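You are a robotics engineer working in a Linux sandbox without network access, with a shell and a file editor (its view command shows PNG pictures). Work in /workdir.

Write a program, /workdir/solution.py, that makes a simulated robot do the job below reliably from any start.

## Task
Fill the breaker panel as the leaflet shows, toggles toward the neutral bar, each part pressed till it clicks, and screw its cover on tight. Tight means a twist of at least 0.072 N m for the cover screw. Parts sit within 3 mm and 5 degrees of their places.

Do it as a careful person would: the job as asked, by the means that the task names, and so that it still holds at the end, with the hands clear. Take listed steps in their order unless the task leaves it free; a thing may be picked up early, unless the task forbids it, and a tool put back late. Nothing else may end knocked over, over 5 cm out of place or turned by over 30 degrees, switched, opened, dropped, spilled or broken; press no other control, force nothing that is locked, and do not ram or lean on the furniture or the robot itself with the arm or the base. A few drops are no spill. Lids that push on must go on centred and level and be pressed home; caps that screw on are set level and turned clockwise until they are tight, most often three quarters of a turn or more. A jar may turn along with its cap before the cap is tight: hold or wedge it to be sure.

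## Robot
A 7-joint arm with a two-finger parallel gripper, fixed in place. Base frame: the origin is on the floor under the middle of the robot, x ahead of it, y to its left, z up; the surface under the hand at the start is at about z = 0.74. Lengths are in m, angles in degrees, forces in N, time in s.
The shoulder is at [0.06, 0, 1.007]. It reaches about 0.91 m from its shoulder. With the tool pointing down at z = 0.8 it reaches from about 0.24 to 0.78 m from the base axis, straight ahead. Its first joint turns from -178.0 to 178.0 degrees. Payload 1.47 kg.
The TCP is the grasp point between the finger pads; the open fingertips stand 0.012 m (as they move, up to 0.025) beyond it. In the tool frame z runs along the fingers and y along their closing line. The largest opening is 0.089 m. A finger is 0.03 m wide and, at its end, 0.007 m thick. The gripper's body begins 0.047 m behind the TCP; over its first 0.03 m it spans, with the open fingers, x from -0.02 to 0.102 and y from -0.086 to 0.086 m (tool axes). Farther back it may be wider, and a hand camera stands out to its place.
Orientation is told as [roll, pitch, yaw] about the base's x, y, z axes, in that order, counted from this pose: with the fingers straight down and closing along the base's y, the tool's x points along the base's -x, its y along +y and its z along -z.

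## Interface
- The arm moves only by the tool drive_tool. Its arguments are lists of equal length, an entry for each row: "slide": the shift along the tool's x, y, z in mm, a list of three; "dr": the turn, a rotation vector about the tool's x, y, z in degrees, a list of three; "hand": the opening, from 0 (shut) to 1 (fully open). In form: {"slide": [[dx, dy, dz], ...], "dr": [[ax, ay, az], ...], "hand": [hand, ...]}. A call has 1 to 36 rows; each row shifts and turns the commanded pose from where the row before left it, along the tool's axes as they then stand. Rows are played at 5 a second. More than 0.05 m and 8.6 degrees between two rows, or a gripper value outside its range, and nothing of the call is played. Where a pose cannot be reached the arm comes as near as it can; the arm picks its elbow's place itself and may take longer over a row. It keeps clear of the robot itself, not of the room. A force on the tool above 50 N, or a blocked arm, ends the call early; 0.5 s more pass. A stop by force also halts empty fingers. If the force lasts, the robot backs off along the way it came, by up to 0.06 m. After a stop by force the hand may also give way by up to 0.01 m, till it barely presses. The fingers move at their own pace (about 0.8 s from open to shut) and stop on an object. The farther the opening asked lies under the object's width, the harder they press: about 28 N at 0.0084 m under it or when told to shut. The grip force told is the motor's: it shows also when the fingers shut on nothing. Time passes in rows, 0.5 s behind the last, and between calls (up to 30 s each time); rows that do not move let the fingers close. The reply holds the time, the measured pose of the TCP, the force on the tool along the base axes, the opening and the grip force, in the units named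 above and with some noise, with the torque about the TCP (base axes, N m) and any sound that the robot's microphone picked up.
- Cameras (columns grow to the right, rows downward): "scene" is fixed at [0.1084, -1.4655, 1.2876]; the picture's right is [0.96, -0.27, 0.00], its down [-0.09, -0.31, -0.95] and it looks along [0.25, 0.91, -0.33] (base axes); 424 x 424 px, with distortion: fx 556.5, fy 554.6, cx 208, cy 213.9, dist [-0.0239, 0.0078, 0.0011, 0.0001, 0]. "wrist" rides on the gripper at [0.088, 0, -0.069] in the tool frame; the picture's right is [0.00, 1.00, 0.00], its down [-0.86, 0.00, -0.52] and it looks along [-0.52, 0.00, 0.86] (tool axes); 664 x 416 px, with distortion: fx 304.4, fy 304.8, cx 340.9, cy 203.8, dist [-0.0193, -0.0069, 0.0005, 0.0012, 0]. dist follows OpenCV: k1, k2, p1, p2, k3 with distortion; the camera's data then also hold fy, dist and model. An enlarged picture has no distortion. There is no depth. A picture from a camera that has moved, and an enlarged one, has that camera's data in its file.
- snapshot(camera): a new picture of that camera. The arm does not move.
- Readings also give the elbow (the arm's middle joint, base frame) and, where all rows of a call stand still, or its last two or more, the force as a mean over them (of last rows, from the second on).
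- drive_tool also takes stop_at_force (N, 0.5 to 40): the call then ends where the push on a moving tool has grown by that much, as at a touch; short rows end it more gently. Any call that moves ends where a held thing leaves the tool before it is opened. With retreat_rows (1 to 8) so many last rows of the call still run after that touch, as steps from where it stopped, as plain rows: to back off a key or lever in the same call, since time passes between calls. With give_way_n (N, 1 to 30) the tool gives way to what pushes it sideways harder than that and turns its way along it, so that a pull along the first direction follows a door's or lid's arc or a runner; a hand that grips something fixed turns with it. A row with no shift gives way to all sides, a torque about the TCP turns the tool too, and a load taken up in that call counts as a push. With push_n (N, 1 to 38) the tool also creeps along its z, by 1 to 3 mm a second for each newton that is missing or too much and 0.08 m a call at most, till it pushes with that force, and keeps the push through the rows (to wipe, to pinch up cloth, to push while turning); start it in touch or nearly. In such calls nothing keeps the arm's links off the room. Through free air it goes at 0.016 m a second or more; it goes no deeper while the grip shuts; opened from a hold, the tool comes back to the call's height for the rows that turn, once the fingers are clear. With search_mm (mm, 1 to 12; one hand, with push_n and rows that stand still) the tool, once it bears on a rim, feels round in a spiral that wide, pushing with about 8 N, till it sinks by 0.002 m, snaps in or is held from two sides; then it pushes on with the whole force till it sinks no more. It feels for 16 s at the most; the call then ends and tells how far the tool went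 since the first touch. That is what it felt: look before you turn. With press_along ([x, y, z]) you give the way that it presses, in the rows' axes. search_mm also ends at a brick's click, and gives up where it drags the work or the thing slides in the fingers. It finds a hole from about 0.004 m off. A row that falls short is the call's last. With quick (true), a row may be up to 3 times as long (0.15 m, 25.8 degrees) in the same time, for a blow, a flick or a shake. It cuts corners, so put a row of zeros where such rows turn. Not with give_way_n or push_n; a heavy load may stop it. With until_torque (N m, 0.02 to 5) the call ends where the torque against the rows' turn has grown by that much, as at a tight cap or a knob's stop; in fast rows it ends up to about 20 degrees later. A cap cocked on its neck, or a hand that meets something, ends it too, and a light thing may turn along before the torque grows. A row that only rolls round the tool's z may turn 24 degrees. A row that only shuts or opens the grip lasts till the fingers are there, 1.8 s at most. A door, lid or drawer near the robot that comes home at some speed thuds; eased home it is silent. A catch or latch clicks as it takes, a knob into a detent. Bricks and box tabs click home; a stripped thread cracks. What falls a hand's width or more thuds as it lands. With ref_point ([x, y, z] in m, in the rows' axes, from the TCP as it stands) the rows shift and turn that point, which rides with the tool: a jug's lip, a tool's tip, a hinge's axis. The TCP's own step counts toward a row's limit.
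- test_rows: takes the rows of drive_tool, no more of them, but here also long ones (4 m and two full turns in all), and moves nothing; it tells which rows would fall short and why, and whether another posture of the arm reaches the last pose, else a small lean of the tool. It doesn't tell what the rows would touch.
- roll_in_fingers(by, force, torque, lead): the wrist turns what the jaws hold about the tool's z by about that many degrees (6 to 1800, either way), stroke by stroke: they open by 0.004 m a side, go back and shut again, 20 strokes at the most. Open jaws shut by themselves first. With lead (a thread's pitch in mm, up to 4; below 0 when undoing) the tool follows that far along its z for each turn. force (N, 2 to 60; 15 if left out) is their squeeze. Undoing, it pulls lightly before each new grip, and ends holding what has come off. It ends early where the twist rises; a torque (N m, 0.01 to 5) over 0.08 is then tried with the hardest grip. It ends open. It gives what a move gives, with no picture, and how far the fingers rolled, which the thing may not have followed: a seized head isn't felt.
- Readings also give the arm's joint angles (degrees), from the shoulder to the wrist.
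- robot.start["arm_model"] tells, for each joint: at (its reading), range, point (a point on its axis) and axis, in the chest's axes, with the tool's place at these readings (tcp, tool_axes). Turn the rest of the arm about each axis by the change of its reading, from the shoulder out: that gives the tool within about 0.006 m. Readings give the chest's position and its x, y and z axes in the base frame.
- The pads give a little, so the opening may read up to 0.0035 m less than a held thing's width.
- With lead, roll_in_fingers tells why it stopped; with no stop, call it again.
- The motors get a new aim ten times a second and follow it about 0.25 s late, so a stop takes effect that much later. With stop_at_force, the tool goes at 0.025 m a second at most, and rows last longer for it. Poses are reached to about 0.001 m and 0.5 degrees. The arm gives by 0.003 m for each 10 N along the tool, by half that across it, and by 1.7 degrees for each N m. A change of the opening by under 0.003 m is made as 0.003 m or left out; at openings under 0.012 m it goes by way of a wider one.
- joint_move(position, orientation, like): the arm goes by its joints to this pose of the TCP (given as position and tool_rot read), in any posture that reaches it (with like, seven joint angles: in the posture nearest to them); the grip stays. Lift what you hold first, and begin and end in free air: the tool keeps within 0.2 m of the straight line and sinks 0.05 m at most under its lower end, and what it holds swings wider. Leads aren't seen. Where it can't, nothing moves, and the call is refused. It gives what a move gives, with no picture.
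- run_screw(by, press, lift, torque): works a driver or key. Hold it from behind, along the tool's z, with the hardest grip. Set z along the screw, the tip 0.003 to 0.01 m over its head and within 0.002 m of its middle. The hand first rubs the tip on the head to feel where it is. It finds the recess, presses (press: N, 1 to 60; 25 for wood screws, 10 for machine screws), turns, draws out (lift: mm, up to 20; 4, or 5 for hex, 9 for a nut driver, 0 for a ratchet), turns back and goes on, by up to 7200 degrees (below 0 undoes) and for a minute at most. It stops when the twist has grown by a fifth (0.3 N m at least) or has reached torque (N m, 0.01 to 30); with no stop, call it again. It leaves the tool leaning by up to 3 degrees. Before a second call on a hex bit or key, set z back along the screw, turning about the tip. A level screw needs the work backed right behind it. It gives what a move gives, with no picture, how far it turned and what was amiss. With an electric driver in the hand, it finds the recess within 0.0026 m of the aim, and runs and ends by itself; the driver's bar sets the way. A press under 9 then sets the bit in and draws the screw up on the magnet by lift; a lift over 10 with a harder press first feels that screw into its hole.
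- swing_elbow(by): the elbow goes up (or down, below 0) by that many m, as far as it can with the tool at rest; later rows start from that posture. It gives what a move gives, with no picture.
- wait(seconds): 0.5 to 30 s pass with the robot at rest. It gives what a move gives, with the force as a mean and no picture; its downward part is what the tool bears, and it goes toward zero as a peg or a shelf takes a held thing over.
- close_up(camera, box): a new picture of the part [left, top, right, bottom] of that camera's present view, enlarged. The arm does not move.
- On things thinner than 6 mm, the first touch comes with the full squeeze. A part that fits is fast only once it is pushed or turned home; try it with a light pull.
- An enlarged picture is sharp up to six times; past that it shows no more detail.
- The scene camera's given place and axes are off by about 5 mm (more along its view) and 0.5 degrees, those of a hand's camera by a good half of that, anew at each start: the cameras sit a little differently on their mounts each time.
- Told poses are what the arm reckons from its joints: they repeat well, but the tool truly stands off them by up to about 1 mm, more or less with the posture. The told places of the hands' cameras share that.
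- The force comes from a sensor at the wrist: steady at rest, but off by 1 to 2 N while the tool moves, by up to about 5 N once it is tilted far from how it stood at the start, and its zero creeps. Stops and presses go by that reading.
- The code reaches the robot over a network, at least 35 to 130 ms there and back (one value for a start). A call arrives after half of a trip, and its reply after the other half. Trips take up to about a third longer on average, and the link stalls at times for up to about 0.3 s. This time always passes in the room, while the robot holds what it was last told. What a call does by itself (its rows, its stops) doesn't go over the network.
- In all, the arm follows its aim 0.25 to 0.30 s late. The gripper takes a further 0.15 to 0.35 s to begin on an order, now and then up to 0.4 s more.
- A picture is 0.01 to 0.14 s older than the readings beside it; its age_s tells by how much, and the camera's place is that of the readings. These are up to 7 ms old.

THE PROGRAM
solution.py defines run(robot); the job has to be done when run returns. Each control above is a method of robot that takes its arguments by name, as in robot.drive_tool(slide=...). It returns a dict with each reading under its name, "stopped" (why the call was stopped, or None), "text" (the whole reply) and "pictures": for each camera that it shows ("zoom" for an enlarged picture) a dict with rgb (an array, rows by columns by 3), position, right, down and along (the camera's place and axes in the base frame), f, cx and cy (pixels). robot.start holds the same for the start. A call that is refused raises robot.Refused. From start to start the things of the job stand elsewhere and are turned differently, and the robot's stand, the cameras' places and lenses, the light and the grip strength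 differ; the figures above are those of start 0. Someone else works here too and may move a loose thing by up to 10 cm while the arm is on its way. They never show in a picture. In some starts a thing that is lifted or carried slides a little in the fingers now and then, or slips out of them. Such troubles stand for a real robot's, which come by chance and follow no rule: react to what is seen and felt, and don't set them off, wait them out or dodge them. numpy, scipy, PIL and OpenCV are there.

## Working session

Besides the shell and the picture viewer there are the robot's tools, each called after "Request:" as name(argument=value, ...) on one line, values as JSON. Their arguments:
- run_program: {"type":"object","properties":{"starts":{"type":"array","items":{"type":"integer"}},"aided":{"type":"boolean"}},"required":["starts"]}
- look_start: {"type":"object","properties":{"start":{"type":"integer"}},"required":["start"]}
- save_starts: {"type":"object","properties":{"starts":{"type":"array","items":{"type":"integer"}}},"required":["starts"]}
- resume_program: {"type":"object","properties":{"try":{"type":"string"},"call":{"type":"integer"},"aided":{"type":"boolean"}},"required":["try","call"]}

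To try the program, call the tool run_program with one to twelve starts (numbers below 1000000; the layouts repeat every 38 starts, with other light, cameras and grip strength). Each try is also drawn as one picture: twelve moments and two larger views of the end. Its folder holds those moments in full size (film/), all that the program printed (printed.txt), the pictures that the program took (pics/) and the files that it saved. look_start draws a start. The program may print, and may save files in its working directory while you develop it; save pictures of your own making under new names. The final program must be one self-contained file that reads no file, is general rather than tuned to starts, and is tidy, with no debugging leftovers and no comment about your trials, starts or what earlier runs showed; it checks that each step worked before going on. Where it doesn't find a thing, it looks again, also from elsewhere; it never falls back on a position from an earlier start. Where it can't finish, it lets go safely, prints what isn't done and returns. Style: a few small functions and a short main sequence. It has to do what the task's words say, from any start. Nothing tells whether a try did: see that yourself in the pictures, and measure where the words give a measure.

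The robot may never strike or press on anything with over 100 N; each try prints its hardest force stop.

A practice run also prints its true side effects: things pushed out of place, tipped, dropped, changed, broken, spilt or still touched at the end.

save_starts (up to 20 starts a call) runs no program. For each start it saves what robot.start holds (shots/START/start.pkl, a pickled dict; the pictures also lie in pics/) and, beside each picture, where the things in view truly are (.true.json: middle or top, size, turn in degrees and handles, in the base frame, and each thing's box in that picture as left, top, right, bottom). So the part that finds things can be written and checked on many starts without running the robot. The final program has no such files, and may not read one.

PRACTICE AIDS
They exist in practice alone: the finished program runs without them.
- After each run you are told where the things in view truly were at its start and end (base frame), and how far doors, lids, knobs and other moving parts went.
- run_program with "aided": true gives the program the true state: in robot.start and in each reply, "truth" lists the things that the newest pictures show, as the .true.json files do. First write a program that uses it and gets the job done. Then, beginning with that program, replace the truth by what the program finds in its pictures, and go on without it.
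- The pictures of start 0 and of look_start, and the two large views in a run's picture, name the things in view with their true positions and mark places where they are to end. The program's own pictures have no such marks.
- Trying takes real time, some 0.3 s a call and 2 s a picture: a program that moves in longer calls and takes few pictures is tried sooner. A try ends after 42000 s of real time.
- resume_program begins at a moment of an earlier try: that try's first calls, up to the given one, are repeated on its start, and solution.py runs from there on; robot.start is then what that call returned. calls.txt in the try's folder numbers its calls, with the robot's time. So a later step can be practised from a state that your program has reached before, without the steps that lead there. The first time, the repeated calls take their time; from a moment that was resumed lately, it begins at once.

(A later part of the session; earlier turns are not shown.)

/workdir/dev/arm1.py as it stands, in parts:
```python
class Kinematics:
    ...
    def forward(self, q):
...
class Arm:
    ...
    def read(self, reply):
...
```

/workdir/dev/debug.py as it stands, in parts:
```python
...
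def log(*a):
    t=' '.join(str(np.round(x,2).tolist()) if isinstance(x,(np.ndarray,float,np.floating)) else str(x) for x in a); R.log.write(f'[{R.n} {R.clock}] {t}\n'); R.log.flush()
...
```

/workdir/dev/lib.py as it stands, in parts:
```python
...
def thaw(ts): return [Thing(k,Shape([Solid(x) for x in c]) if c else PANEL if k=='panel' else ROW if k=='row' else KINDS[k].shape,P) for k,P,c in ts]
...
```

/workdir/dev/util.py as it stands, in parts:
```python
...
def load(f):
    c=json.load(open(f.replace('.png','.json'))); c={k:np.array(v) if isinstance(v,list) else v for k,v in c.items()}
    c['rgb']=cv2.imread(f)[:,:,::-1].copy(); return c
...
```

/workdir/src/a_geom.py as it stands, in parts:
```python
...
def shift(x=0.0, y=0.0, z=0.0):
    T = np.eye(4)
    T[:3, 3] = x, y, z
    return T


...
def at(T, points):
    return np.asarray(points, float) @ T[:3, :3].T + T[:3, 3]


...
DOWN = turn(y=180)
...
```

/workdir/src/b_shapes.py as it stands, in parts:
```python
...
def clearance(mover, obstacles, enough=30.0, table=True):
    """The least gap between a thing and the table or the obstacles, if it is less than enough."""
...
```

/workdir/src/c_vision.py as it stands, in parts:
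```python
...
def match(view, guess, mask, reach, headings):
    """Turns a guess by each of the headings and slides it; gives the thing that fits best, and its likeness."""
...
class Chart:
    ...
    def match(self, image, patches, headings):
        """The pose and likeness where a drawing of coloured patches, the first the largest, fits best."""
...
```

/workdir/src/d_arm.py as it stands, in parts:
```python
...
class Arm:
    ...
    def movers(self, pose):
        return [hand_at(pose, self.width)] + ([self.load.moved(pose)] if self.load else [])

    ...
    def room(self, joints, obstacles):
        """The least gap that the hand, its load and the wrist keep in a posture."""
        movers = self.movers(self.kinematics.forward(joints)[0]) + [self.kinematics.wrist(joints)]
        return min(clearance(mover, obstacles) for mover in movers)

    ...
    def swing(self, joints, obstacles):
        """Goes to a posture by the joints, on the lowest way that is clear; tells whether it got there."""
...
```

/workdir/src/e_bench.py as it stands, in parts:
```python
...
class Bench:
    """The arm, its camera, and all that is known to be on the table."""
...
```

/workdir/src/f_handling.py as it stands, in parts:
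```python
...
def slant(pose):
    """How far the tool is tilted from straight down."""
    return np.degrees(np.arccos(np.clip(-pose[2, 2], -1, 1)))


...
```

View /workdir/runs/054_start152/film.png

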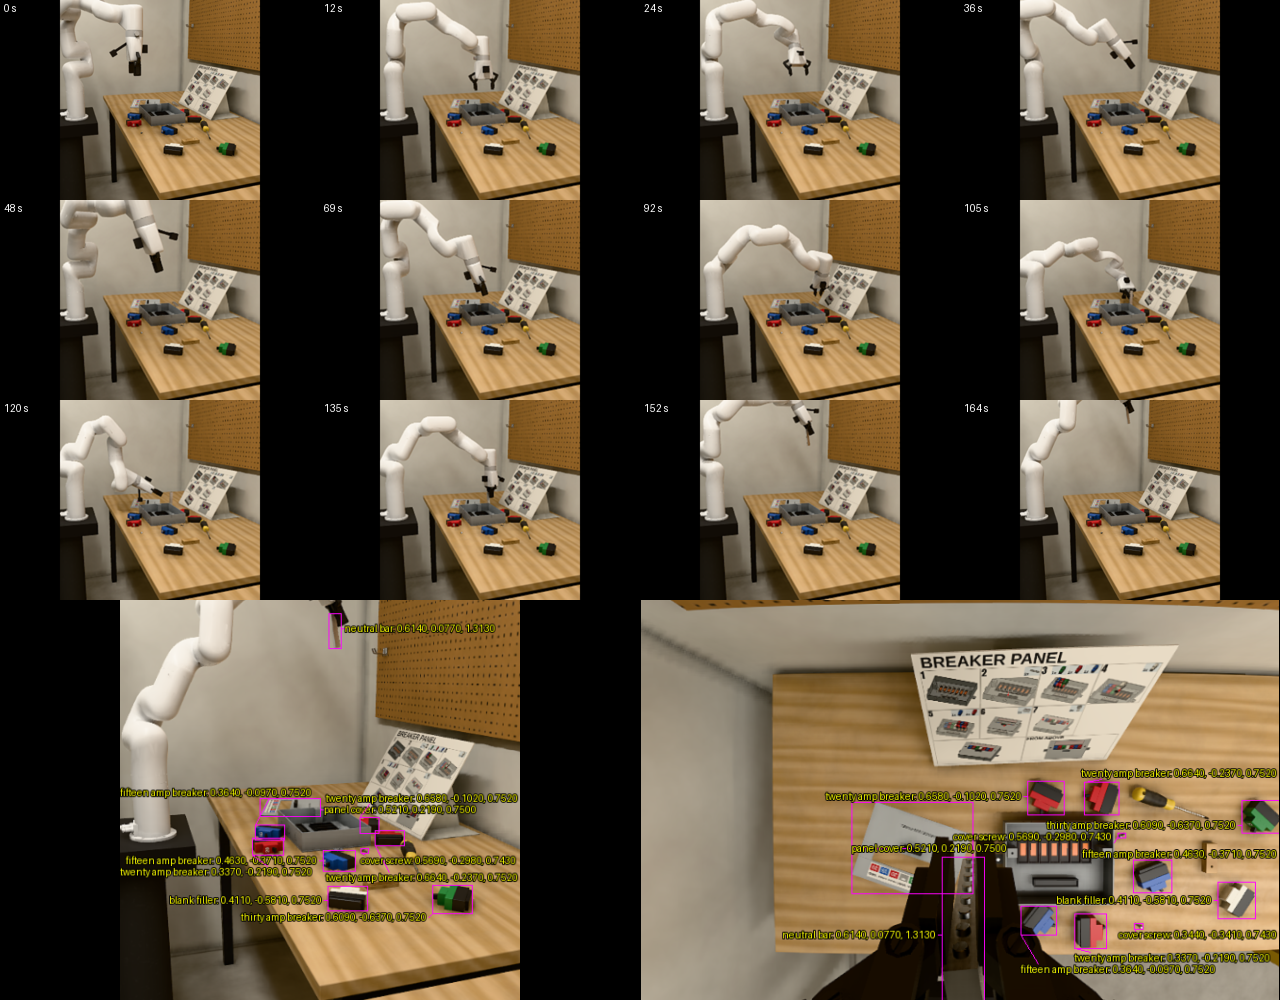

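```bash
cd /workdir && cat > dev/t_fold.py <<'EOF'
exec(open('/workdir/dev/lib.py').read())
import re
rows=[]
for f in sorted(sum([glob.glob(f'runs/{p}*/log.txt') for p in sys.argv[1:]],[])):
    L=open(f).read().split('\n')
    for i,l in enumerate(L):
        m=re.match(r'  (\d+) \S+ (\w+) .*?(\[[^\]]*\]) (\[[^\]]*\]) F.* J(\[[^\]]*\])',l)
        if not m: continue
        p,r,J=map(eval,m.groups()[2:]); T=shift(*p); T[:3,:3]=Rotation.from_euler('xyz',r,degrees=True).as_matrix()@DOWN[:3,:3]
        w=at(T,[0,0,-247])-[60,0,1007]; nxt=L[i+1] if i+1<len(L) else ''
        k=0
        while L[i+1+k].startswith('   refused'): k+=1
        rows.append((f[5:-8],int(m[1]),m[2],np.linalg.norm(w),J,k,slant(T),'meet' in nxt,p))
J4=np.array([r[4][3] for r in rows]); d=np.array([r[3] for r in rows]); ref=np.array([r[5] for r in rows])
for lo in range(130,185,5):
    m=(J4>=lo)&(J4<lo+5); print('j4',lo,m.sum(),'refused>=1',(ref[m]>0).sum(),'>=4',(ref[m]>=4).sum(),'d',d[m].min().round() if m.any() else '',d[m].max().round() if m.any() else '')
print('other', ((J4<130)&(ref>0)).sum(), ((J4<130)&(ref>=4)).sum(), len(rows))
for r in rows:
    if r[5]>=4 or (r[4][3]>=166 and r[2]!='drive2' and not r[0].startswith('054_start159')): print(r[0],r[1],r[2],round(r[3]),r[4],'ref',r[5],'slant',round(r[6]),r[7],r[8])
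EOF
python3 dev/t_fold.py 048 049 051 052 054 | cut -c1-170 | head -90
```

```text
j4 130 2806 refused>=1 5 >=4 0 d 310.0 466.0
j4 135 3171 refused>=1 3 >=4 0 d 289.0 443.0
j4 140 993 refused>=1 2 >=4 2 d 264.0 420.0
j4 145 873 refused>=1 1 >=4 0 d 271.0 395.0
j4 150 695 refused>=1 7 >=4 0 d 254.0 371.0
j4 155 496 refused>=1 1 >=4 0 d 238.0 343.0
j4 160 343 refused>=1 2 >=4 0 d 209.0 317.0
j4 165 320 refused>=1 7 >=4 2 d 205.0 293.0
j4 170 12 refused>=1 0 >=4 0 d 204.0 266.0
j4 175 6 refused>=1 0 >=4 0 d 154.0 201.0
j4 180 0 refused>=1 0 >=4 0 d  
other 63 1 36456
048_start42 115 joint0 276 [-19, -6, 1, 166, 7, -14, -4] ref 0 slant 33 False [442.3, -140.0, 839.6]
048_start42 260 drive16 288 [-32, -6, 0, 166, 0, 20, 159] ref 0 slant 0 False [303.5, -153.4, 762.8]
048_start42 391 joint0 248 [-62, 13, -2, 166, -36, -44, 2] ref 0 slant 45 False [346.0, -294.5, 817.7]
048_start42 570 joint0 237 [-42, 14, 18, 167, 39, -47, -4] ref 0 slant 45 False [346.3, -278.3, 817.8]
048_start42 708 joint0 278 [6, -12, 17, 166, -30, 5, 40] ref 0 slant 22 False [385.9, 152.2, 817.1]
048_start45 96 joint0 249 [-1, -4, -20, 166, -50, -31, 18] ref 0 slant 45 False [470.5, 5.8, 876.0]
048_start45 97 joint0 237 [0, 13, -18, 168, -35, -47, 5] ref 0 slant 45 False [461.2, 5.2, 818.2]
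048_start47 11 joint0 255 [14, -27, -26, 166, 65, 10, -95] ref 0 slant 40 False [424.7, -66.0, 882.1]
048_start47 108 drive15 279 [-15, -8, 0, 168, 3, 21, 53] ref 0 slant 1 False [327.0, -72.0, 762.7]
048_start47 223 drive5 225 [77, -48, -138, 166, -15, -69, -42] ref 0 slant 60 False [362.6, -281.0, 802.7]
048_start47 335 joint0 204 [-29, 21, -27, 170, -27, -72, 5] ref 0 slant 60 False [370.2, -268.2, 862.7]
048_start48 11 joint0 271 [0, -35, -8, 168, 26, 25, -48] ref 0 slant 29 False [404.2, -13.4, 902.7]
048_start48 39 joint0 271 [0, -35, -8, 168, 27, 24, -49] ref 0 slant 29 False [405.1, -16.8, 902.0]
048_start48 52 joint0 270 [0, -35, -8, 168, 27, 24, -49] ref 0 slant 29 False [404.3, -17.4, 902.0]
048_start48 101 joint0 271 [0, -35, -8, 168, 27, 24, -49] ref 0 slant 29 False [405.1, -17.3, 902.3]
048_start48 142 joint0 272 [0, -34, -8, 168, 27, 24, -49] ref 0 slant 29 False [405.0, -17.5, 901.8]
048_start48 179 drive16 274 [-4, -8, -2, 166, 41, 43, 30] ref 0 slant 30 False [286.3, 49.6, 769.5]
048_start48 202 joint0 259 [56, -32, 12, 169, -42, 22, 76] ref 0 slant 33 False [223.8, 302.9, 887.8]
048_start48 246 joint0 272 [0, -34, -8, 168, 27, 24, -50] ref 0 slant 29 False [405.9, -18.1, 902.2]
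048_start48 256 joint0 274 [54, -34, 11, 167, -35, 23, 66] ref 0 slant 33 False [241.1, 308.3, 910.8]
048_start48 287 joint0 272 [0, -34, -8, 168, 27, 24, -49] ref 0 slant 29 False [405.7, -17.0, 902.4]
048_start48 441 joint0 220 [-59, 15, 39, 169, 42, -52, -9] ref 0 slant 45 False [346.5, -252.2, 818.2]
048_start48 666 joint0 272 [0, -35, -8, 168, 28, 24, -50] ref 0 slant 29 False [405.0, -17.9, 901.7]
048_start48 718 joint0 271 [0, -35, -8, 168, 28, 25, -50] ref 0 slant 29 False [404.3, -17.6, 902.1]
048_start49 13 joint0 253 [-22, -29, 33, 167, -58, 5, 88] ref 0 slant 40 False [427.7, 56.5, 882.9]
048_start49 41 joint0 255 [-21, -29, 32, 167, -58, 6, 88] ref 0 slant 40 False [427.3, 58.9, 882.1]
048_start49 418 joint0 253 [-22, -30, 33, 168, -57, 5, 87] ref 0 slant 40 False [426.6, 58.5, 882.4]
048_start49 473 joint0 254 [-22, -29, 32, 167, -57, 6, 87] ref 0 slant 40 False [427.2, 58.1, 882.4]
048_start49 499 joint0 253 [-22, -29, 33, 167, -57, 5, 88] ref 0 slant 40 False [427.4, 57.7, 882.7]
048_start49 525 joint0 253 [-22, -29, 33, 167, -58, 5, 89] ref 0 slant 40 False [427.8, 57.5, 882.2]
048_start49 551 joint0 254 [-22, -29, 33, 167, -57, 6, 87] ref 0 slant 40 False [427.3, 58.0, 882.6]
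048_start49 577 joint0 253 [-23, -29, 33, 167, -58, 5, 88] ref 0 slant 40 False [427.2, 58.7, 881.6]
048_start49 603 joint0 254 [-22, -30, 33, 167, -57, 5, 88] ref 0 slant 40 False [427.8, 58.5, 882.6]
048_start49 629 joint0 255 [-22, -29, 33, 167, -57, 6, 88] ref 0 slant 40 False [427.3, 58.4, 882.5]
048_start49 655 joint0 255 [-22, -29, 33, 167, -57, 6, 87] ref 0 slant 40 False [427.6, 58.2, 882.3]
048_start49 681 joint0 253 [-23, -30, 33, 168, -58, 5, 88] ref 0 slant 40 False [427.2, 57.6, 882.1]
048_start49 707 joint0 254 [-22, -29, 33, 168, -56, 5, 86] ref 0 slant 40 False [427.5, 58.3, 882.5]
048_start49 733 joint0 253 [-22, -29, 33, 167, -58, 5, 88] ref 0 slant 40 False [427.4, 57.8, 882.3]
048_start49 759 joint0 253 [-22, -29, 33, 167, -58, 5, 88] ref 0 slant 40 False [427.2, 58.1, 882.0]
048_start49 785 joint0 254 [-22, -29, 33, 167, -58, 6, 88] ref 0 slant 40 False [427.3, 58.9, 882.6]
048_start49 811 joint0 254 [-22, -29, 33, 167, -58, 5, 88] ref 0 slant 40 False [427.8, 59.1, 882.3]
048_start53 107 drive5 247 [-19, -6, -5, 166, 88, 68, 21] ref 0 slant 69 False [381.1, 79.0, 855.7]
048_start53 163 drive5 247 [14, -7, -39, 166, 87, 65, 21] ref 0 slant 70 False [380.9, 79.2, 855.5]
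048_start54 11 joint0 278 [34, -10, 16, 166, 7, -16, 0] ref 0 slant 40 False [351.5, 316.1, 882.3]
048_start56 305 drive2 393 [116, 67, -70, 144, -4, 4, 98] ref 4 slant 60 False [503.1, 178.1, 801.5]
048_start56 376 drive16 274 [-23, -8, -2, 166, 42, 43, 31] ref 0 slant 30 False [294.4, -27.8, 769.6]
048_start57 11 joint0 273 [0, -34, -8, 168, 27, 24, -49] ref 0 slant 29 False [406.9, -16.4, 903.2]
048_start57 39 joint0 273 [0, -34, -8, 168, 28, 24, -50] ref 0 slant 29 False [406.2, -17.4, 900.6]
048_start57 52 joint0 272 [0, -34, -9, 168, 28, 24, -50] ref 0 slant 29 False [405.7, -18.0, 900.9]
048_start57 288 joint0 271 [0, -34, -9, 168, 28, 24, -50] ref 0 slant 29 False [405.6, -16.6, 901.2]
048_start57 313 drive6 241 [-150, 28, 64, 170, -33, -31, 148] ref 0 slant 47 False [269.7, -325.4, 820.6]
048_start57 401 drive15 286 [2, -10, -1, 166, 15, 38, 26] ref 0 slant 15 False [293.7, 27.8, 770.2]
048_start57 479 joint0 270 [0, -34, -9, 168, 28, 24, -50] ref 0 slant 29 False [405.0, -18.0, 900.0]
048_start57 533 joint0 271 [0, -34, -8, 168, 28, 24, -50] ref 0 slant 29 False [405.9, -18.1, 900.8]
048_start57 574 joint0 272 [0, -34, -8, 168, 28, 24, -50] ref 0 slant 29 False [405.9, -18.5, 900.6]
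048_start57 600 joint0 264 [-56, -18, 44, 167, 39, -5, -10] ref 0 slant 33 False [403.4, -178.2, 863.0]
048_start57 601 joint0 241 [-59, 4, 48, 169, 40, -28, -14] ref 0 slant 33 False [389.9, -171.1, 801.9]
048_start57 633 joint0 272 [0, -34, -8, 168, 28, 24, -50] ref 0 slant 29 False [406.1, -18.4, 900.3]
048_start84 60 joint0 246 [26, -25, -38, 170, 51, 3, -83] ref 0 slant 33 False [404.0, -62.4, 839.7]
048_start84 338 drive16 290 [-13, -6, 0, 166, 0, 20, 165] ref 0 slant 0 False [341.9, -64.0, 763.0]
048_start84 363 joint0 237 [32, -11, 31, 168, 40, -40, -10] ref 0 slant 60 False [376.2, 292.9, 954.4]
049_start77 65 drive2 461 [115, 65, -60, 100, 156, 2, 89] ref 4 slant 58 False [443.9, 515.3, 821.9]
049_start77 179 joint0 271 [8, -30, -8, 166, 46, 30, -89] ref 0 slant 33 False [397.2, 57.5, 887.3]
049_start77 338 joint0 265 [26, -26, -20, 169, 21, 4, -39] ref 0 slant 33 False [434.4, 52.1, 887.9]
049_start78 179 joint0 277 [-59, -23, -2, 168, 6, 20, 165] ref 0 slant 15 False [226.2, -284.6, 841.7]
049_start82 130 joint0 283 [-40, -19, -16, 166, 11, 0, -20] ref 0 slant 33 False [289.3, -331.4, 887.5]
049_start82 216 joint0 275 [-36, -24, -21, 167, 24, 4, -41] ref 0 slant 33 False [276.4, -321.0, 887.5]
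049_start83 97 joint0 248 [-1, -3, -20, 166, -50, -32, 17] ref 0 slant 45 False [470.6, 5.4, 875.8]
049_start83 98 joint0 236 [-3, 13, -14, 168, -34, -47, 4] ref 0 slant 45 False [460.3, 5.3, 818.2]
049_start83 175 drive8 201 [-11, 4, 34, 176, -4, -49, -4] ref 0 slant 50 False [408.0, 175.3, 853.5]
049_start83 193 joint0 279 [40, -21, -16, 167, 14, 1, -25] ref 0 slant 33 False [421.2, 163.0, 887.8]
049_start85 233 drive6 236 [-114, -73, 134, 167, 46, -42, 68] ref 0 slant 75 False [384.4, -220.9, 827.9]
049_start86 11 joint0 274 [-1, -34, -8, 168, 28, 25, -50] ref 0 slant 29 False [406.8, -20.0, 902.8]
049_start86 39 joint0 272 [0, -34, -8, 168, 27, 24, -50] ref 0 slant 29 False [405.8, -18.0, 901.9]
049_start86 97 drive16 275 [-6, -8, 0, 166, 41, 44, 30] ref 0 slant 30 False [286.8, 50.0, 769.9]
049_start86 279 joint0 221 [-59, 16, 40, 169, 43, -52, -9] ref 0 slant 45 False [347.3, -252.4, 817.9]
049_start86 528 joint0 272 [0, -34, -8, 168, 27, 24, -50] ref 0 slant 29 False [405.4, -18.3, 902.0]
049_start86 569 joint0 273 [0, -34, -8, 168, 28, 24, -50] ref 0 slant 29 False [405.8, -17.4, 902.3]
```

```bash
cd /workdir && cat dev/t_sw.py | head -20; cat > dev/t_81.py <<'EOF'
exec(open('/workdir/dev/lib.py').read())
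import types
D=pickle.load(open('runs/054_start123/views.pkl','rb')); d=[d for d in D if d['n']<=245][-1]
st=pickle.load(open('/workdir/shots/9/start.pkl','rb')); b=Bench(types.SimpleNamespace(start=st)); T=thaw(d['things']); b.fixed=T; b.panel=T[1]; a=b.arm
a.joints=np.radians([-93,34,28,179,-24,-77,-30.]); a.width=0; goal=np.radians([46,-26,3,128,-14,66,53.])
print('room',a.room(a.joints,T))
def jump(j): print('jump',np.degrees(j).round(),a.kinematics.forward(j)[0][:3,3].round(), [(a.kinematics.forward(q)[0][:3,3].round().tolist(),round(clearance(a.movers(a.kinematics.forward(q)[0])[0],T))) for q in np.linspace(a.joints,j,9)]); a.joints=j; return True
a.jump=jump
print(a.swing(goal,T))
EOF
python3 dev/t_81.py
```

```text
exec(open('/workdir/dev/lib.py').read())
class FakeRobot:
    def __init__(s,n): s.start=pickle.load(open(f'/workdir/shots/{n}/start.pkl','rb'))
def bench_at(run,n,shot):
    b=Bench(FakeRobot(shot)); d=[d for d in pickle.load(open(f'runs/{run}/views.pkl','rb')) if d['n']>=n][0]
    T=thaw(d['things']); b.fixed,b.loose=T[:3],T[3:]; b.panel=T[1]; b.table=thaw(d['table'])[0]; return b
if __name__=='__main__':
  b=bench_at('046_start42',59,4)
  for x,y,h in ((36,-107.4,170),(41.6,-116,195),(50,-113,225),(61,-116,0),(61,-116,-90),(-114,-116,200),(-114,0,90),(17,-116,200),(16,-95,200),(-92,10,90)):
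    s=resting('screw',turn(z=h)@LYING,[0,0,FLOOR]); s=s.moved(b.panel.pose@shift(x-s.pose[0,3],y-s.pose[1,3])); s.stray=True; t=time.process_time()
    b.loose.append(s); print((x,y,h),'clear',round(clearance(s.moved(shift(z=2)),[b.panel]),1),end=' ')
    g=next(itertools.chain(*[ways_over(b,s,[shift(*-s.pose[:3,3])@s.pose],m) for m in (2.4,1.4)]),None); print('scoop',g and round(g[0].flaw),round(time.process_time()-t),end=' '); t=time.process_time()
    for m, grip, way, strokes in sorted(sweeps(b, s), key=lambda option: b.rng.uniform(0, 5) - option[0]):
        if all(has_access(b, shift(*way * share), grip, b.obstacles(s), 1.0) for share in (0, 1, 0.7, 0.4, 0.2)):
            print('sweep',round(m),way.round(),'strokes',strokes,'w',grip.width,'at',at(inv(b.panel.pose),grip.pose[:3,3]).round(),'yaw',round(heading(grip.pose[:3,1])),end=' '); break
    print(round(time.process_time()-t),flush=True); b.loose.remove(s)
room -58.94447753447024
jump [ 46. -26.   3. 128. -14.  66.  53.] [ 356.  268. 1079.] [([315.0, -230.0, 831.0], -24), ([379.0, -193.0, 798.0], 4), ([433.0, -151.0, 785.0], -6), ([480.0, -97.0, 795.0], 7), ([514.0, -28.0, 827.0], -4), ([525.0, 55.0, 877.0], 29), ([503.0, 144.0, 941.0], 30), ([444.0, 221.0, 1010.0], 30), ([356.0, 268.0, 1079.0], 30)]
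True
```

```bash
cd /workdir && wc -l src/*.py && cat src/d_arm.py
```

```text
  104 src/a_geom.py
  230 src/b_shapes.py
  503 src/c_vision.py
   93 src/cc_stray.py
  235 src/d_arm.py
  190 src/e_bench.py
  376 src/f_handling.py
  240 src/g_job.py
 1971 total
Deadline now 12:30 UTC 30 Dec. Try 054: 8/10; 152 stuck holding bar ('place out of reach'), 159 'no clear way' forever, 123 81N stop


# ---------------------------------------------------------------- the arm

class Kinematics:
    """The arm's joints, from the model that the robot tells."""

    def __init__(self, start):
        model = start["arm_model"]
        chest = shift(*np.multiply(start["chest position"], 1000))
        chest[:3, :3] = np.transpose(start["chest axes"])
        self.zero = np.radians(model["at"])
        self.low, self.high = np.radians(model["range"]).T + [[0.06], [-0.06]]
        self.high[3] -= 0.14  # With the elbow folded right up, the arm is in its own way.
        self.points = at(chest, np.multiply(model["point"], 1000))
        self.axes = np.array([unit(chest[:3, :3] @ axis) for axis in model["axis"]])
        self.tool = chest @ frame(np.multiply(model["tcp"], 1000), *model["tool_axes"][1:])

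    def forward(self, joints):
        """The tool's pose, and a point and the direction of each joint's axis."""
        T, points, axes = np.eye(4), np.zeros((7, 3)), np.zeros((7, 3))
        for i, change in enumerate(joints - self.zero):
            points[i], axes[i] = at(T, self.points[i]), T[:3, :3] @ self.axes[i]
            T[:3, :3] = T[:3, :3] @ cv2.Rodrigues(self.axes[i] * change)[0]
            T[:3, 3] = points[i] - T[:3, :3] @ self.points[i]
        return T @ self.tool, points, axes

    def wrist(self, joints):
        return Thing("wrist", WRIST, shift(*self.forward(joints)[1][5]))

    def follow(self, goal, joints, relax=0):
        """The joint angles near the given ones that reach the goal, or None."""
        rest = joints
        for step in range(relax + 20):
            T, points, axes = self.forward(joints)
            error = np.r_[(goal - T)[:3, 3] / 250, cv2.Rodrigues(goal[:3, :3] @ T[:3, :3].T)[0].ravel()]
            if step >= relax and np.abs(error).max() < 1e-3:
                return joints
            J = np.vstack([cross(axes, T[:3, 3] - points).T / 250, axes.T])
            back = J.T @ inv(J @ J.T + (2e-4 + 0.02 * error @ error) * np.eye(6))
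            change = back @ error + (step < relax) * 0.4 * (np.eye(7) - back @ J) @ (rest - joints)
            joints = np.clip(joints + change / max(1, 2 * np.abs(change).max()), self.low, self.high)
        return None

    def posture(self, goal):
        """Joint angles that reach the goal with the elbow up, or None."""
        wrist = at(goal, [0, 0, -247]) - self.points[0]
        if np.linalg.norm(wrist) > 720:
            return None
        swing = np.arctan2(wrist[1], wrist[0])
        side = np.array([-np.sin(swing), np.cos(swing), 0])
        roll = np.arctan2(-goal[:3, 0] @ side, -goal[:3, 1] @ side)
        for last in (roll, -roll) if abs(roll) > 2.2 else (roll,):
            joints = self.follow(goal, np.array([swing, 0, 0, 1.7, 0, 1.6, np.clip(last, -2.8, 2.8)]), relax=6)
            if joints is not None:
                return joints
        return None

    def beyond(self, place):
        """How far a place on the table lies beyond the easy reach of an upright tool."""
        return max(0.0, np.linalg.norm((place - self.points[0])[:2]) - 680)

    def ways_up(self, joints):
        """Ever longer series of postures that take the hand up and away from where a posture has it."""
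        pose, shoulder = self.forward(joints)[0], self.points[0]
        way = shoulder + 450 * unit((pose[:3, 3] - shoulder) * [1, 1, 0]) + 100 * UP - pose[:3, 3]
        raised = [self.follow(shift(*share * way) @ pose, joints) for share in (0.2, 0.5)]
        raised = [posture for posture in raised if posture is not None]
        tucked = np.array([joints[0], -0.3, 0, 1.5, 0, 1.8, joints[6]])
        return [[]] + [[posture] for posture in raised] + [raised[-1:] + [tucked]]


def rows_through(start, poses):
    """The rows of drive_tool that lead through the poses, and the pose where they end."""
    rows = {"slide": [], "dr": []}
    for goal in poses:
        step = inv(start) @ goal
        rows["slide"].append(step[:3, 3].round(1).tolist())
        rows["dr"].append(rotvec(step).round(1).tolist())
        start = start @ shift(*rows["slide"][-1]) @ turn(*rows["dr"][-1])
    return rows, start


class Arm:
    """The robot's moves; aim is the commanded pose, pose the measured one, load a held thing in the tool frame."""

    def __init__(self, robot):
        self.robot, self.kinematics, self.load = robot, Kinematics(robot.start), None
        self.read(robot.start)
        self.aim, self.opening = self.pose, self.width

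    def read(self, reply):
        self.pose = shift(*np.multiply(reply["position"], 1000))
        self.pose[:3, :3] = Rotation.from_euler("xyz", reply["tool_rot"], degrees=True).as_matrix() @ DOWN[:3, :3]
        self.width, self.joints = 1000 * reply["grip_width"], np.radians(reply["joint angles"])
        self.force = np.array(reply.get("mean force", reply["force"]))
        self.stopped, self.text = reply["stopped"], reply["text"]
        if self.load and (self.width < 3 or "left the tool" in self.text):
            lost, self.load, self.aim = self.load, None, self.pose
            raise Trouble(f"the {lost.kind} part has slipped out")

    def drive(self, poses, **options):
        """Goes through the poses, a row for each; tells why it ended early, if it did."""
        for first in range(0, len(poses), 36):
            rows, self.aim = rows_through(self.aim, poses[first:first + 36])
            hand = [min(1.0, self.opening / 89)] * len(rows["dr"])
            self.read(self.robot.drive_tool(**rows, hand=hand, **options))
            if self.stopped or "out of reach" in self.text:
                self.aim = self.pose
                return self.stopped or "out of reach"
        return None

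    def move(self, goal, step=30.0, **options):
        return self.drive(between(self.aim, goal, step), **options)

    def reaches(self, poses):
        """Whether the robot finds that it gets through the poses."""
        rows, _ = rows_through(self.aim, poses[::-(len(poses) // 36 + 1)][::-1])
        return "every row is in reach" in self.robot.test_rows(**rows, hand=[0] * len(rows["dr"]))["text"]

    def grip(self, opening):
        self.opening = opening
        self.drive([self.aim] * 2)

    def jump(self, joints, splits=3):
        """Goes to a posture by the joints, in parts if the robot refuses the whole; tells whether it got there."""
        goal = self.kinematics.forward(joints)[0]
        angles = Rotation.from_matrix((goal @ DOWN)[:3, :3]).as_euler("xyz", degrees=True)
        try:
            self.read(self.robot.joint_move(position=(goal[:3, 3] / 1000).tolist(), orientation=angles.tolist(),
                                            like=np.degrees(joints).tolist()))
        except self.robot.Refused:
            return splits > 0 and self.jump((self.joints + joints) / 2, splits - 1) and self.jump(joints, splits - 1)
        self.aim = goal
        return self.arrived(goal)

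    def arrived(self, goal):
        there = not self.stopped and np.hypot(*gap(self.pose, goal)) < 6
        if not there:
            self.aim = self.pose
        if self.stopped:
            raise Trouble(f"the arm was stopped: {self.stopped}")
        return there

    def movers(self, pose):
        return [hand_at(pose, self.width)] + ([self.load.moved(pose)] if self.load else [])

    def lowest(self, pose):
        return min(mover.lowest for mover in self.movers(pose))

    def room(self, joints, obstacles):
        """The least gap that the hand, its load and the wrist keep in a posture."""
        movers = self.movers(self.kinematics.forward(joints)[0]) + [self.kinematics.wrist(joints)]
        return min(clearance(mover, obstacles) for mover in movers)

    def passes(self, pose, obstacles):
        return all(clearance(mover, obstacles, 12) >= 12 for mover in self.movers(pose))

    def copes(self, joints, poses, obstacles=()):
        """Whether the arm gets through the poses from a posture, with its wrist clear."""
        for pose in poses:
            joints = self.kinematics.follow(pose, joints)
            if joints is None or clearance(self.kinematics.wrist(joints), obstacles) < 10:
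                return False
        return True

    def way_is_clear(self, stops, obstacles):
        margin = min(15.0, self.room(stops[0], obstacles) - 2, self.room(stops[-1], obstacles) - 2)
        for first, last in zip(stops, stops[1:]):
            count = 2 + int(np.abs(last - first) @ [20, 20, 10, 15, 8, 8, 4])
            if any(self.room(joints, obstacles) < margin for joints in np.linspace(first, last, count)[1:]):
                return False
        return True

    def swing(self, joints, obstacles):
        """Goes to a posture by the joints, on the lowest way that is clear; tells whether it got there."""
        ways = itertools.product(*[enumerate(self.kinematics.ways_up(end)) for end in (self.joints, joints)])
        for (_, up), (_, down) in sorted(ways, key=lambda way: way[0][0] + way[1][0]):
            stops = up + down[::-1] + [joints]
            if self.way_is_clear([self.joints] + stops, obstacles):
                return all(self.jump(stop) for stop in stops)
        return False

    def raised(self, pose, level):
        """The tool's pose straight over a pose, with all that it moves that far over the table at least."""
        return shift(z=max(0, TABLE + level - self.lowest(pose))) @ pose

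    def level_ways(self, start, goal, level):
        """Ways from over a pose to over the goal; they turn first, on the way or last, tilted or upright."""
        short = (heading(goal[:3, 1]) - heading(start[:3, 1]) + 180) % 360 - 180
        first, last = self.raised(start, level), self.raised(goal, level)
        way = last[:3, 3] - first[:3, 3]
        for spin, (before, after) in itertools.product((short, short - np.copysign(360, short)),
                                                       ((0, 1), (0, 0), (1, 0))):
            begin, end = shift(*before * way) @ first, shift(*-after * way) @ last
            for turning in ((begin, end), (upright(begin), upright(end))):
                stops = [first, begin, *turning, end, last]
                yield [first] + [pose for a, b, angle in zip(stops, stops[1:], (0, 0, spin, 0, 0))
                                 if angle or max(gap(a, b)) > 0.1 for pose in between(a, b, 30, angle)]

    def could_glide(self, start, goal):
        """Whether the arm, once it is at a pose, has a low way from there to the goal."""
        joints = self.kinematics.posture(start)
        return any(self.copes(joints, way + [goal]) for way in self.level_ways(start, goal, 55))

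    def over(self, way, obstacles):
        """A level way, raised wherever it has to pass over something."""
        rises = [next((z for z in (0, 15, 30, 45, 60, 80, 100, 150) if self.passes(shift(z=z) @ pose, obstacles)), 260)
                 for pose in way]
        stops = [shift(z=z) @ pose for z, pose in zip(ndimage.maximum_filter1d(rises, 3), way)]
        return [pose for first, last in zip(stops[:1] + stops, stops) for pose in between(first, last, 36)]

    def glide(self, goals, obstacles):
        """Goes by rows to over the first of the goals, on a low way from which it gets to all; tells whether it did."""
        for level in (40, 100, 300):
            ways = [self.over(way, obstacles) for way in self.level_ways(self.aim, goals[0], level)
                    if self.copes(self.joints, way + goals)]
            for way in sorted(ways, key=lambda way: sum(self.lowest(pose) - TABLE - 30 for pose in way)):
                if (all(self.passes(pose, obstacles) for pose in way)
                        and self.copes(self.joints, way + goals, obstacles) and self.reaches(way + goals)):
                    self.drive(between(self.aim, way[0], 15) + way)
                    return self.arrived(way[-1]) and self.copes(self.joints, goals, obstacles)
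        return False

    def travel(self, joints, obstacles):
        """Takes the tool to where a posture has it."""
        if self.swing(joints, obstacles):
            return
        goal = self.kinematics.forward(joints)[0]
        if self.glide([goal], obstacles):
            self.move(goal)
            return
        self.glide([upright(self.raised(self.aim, 150))], obstacles)
        if not self.swing(joints, obstacles):
            raise Trouble("no clear way for the arm")
```

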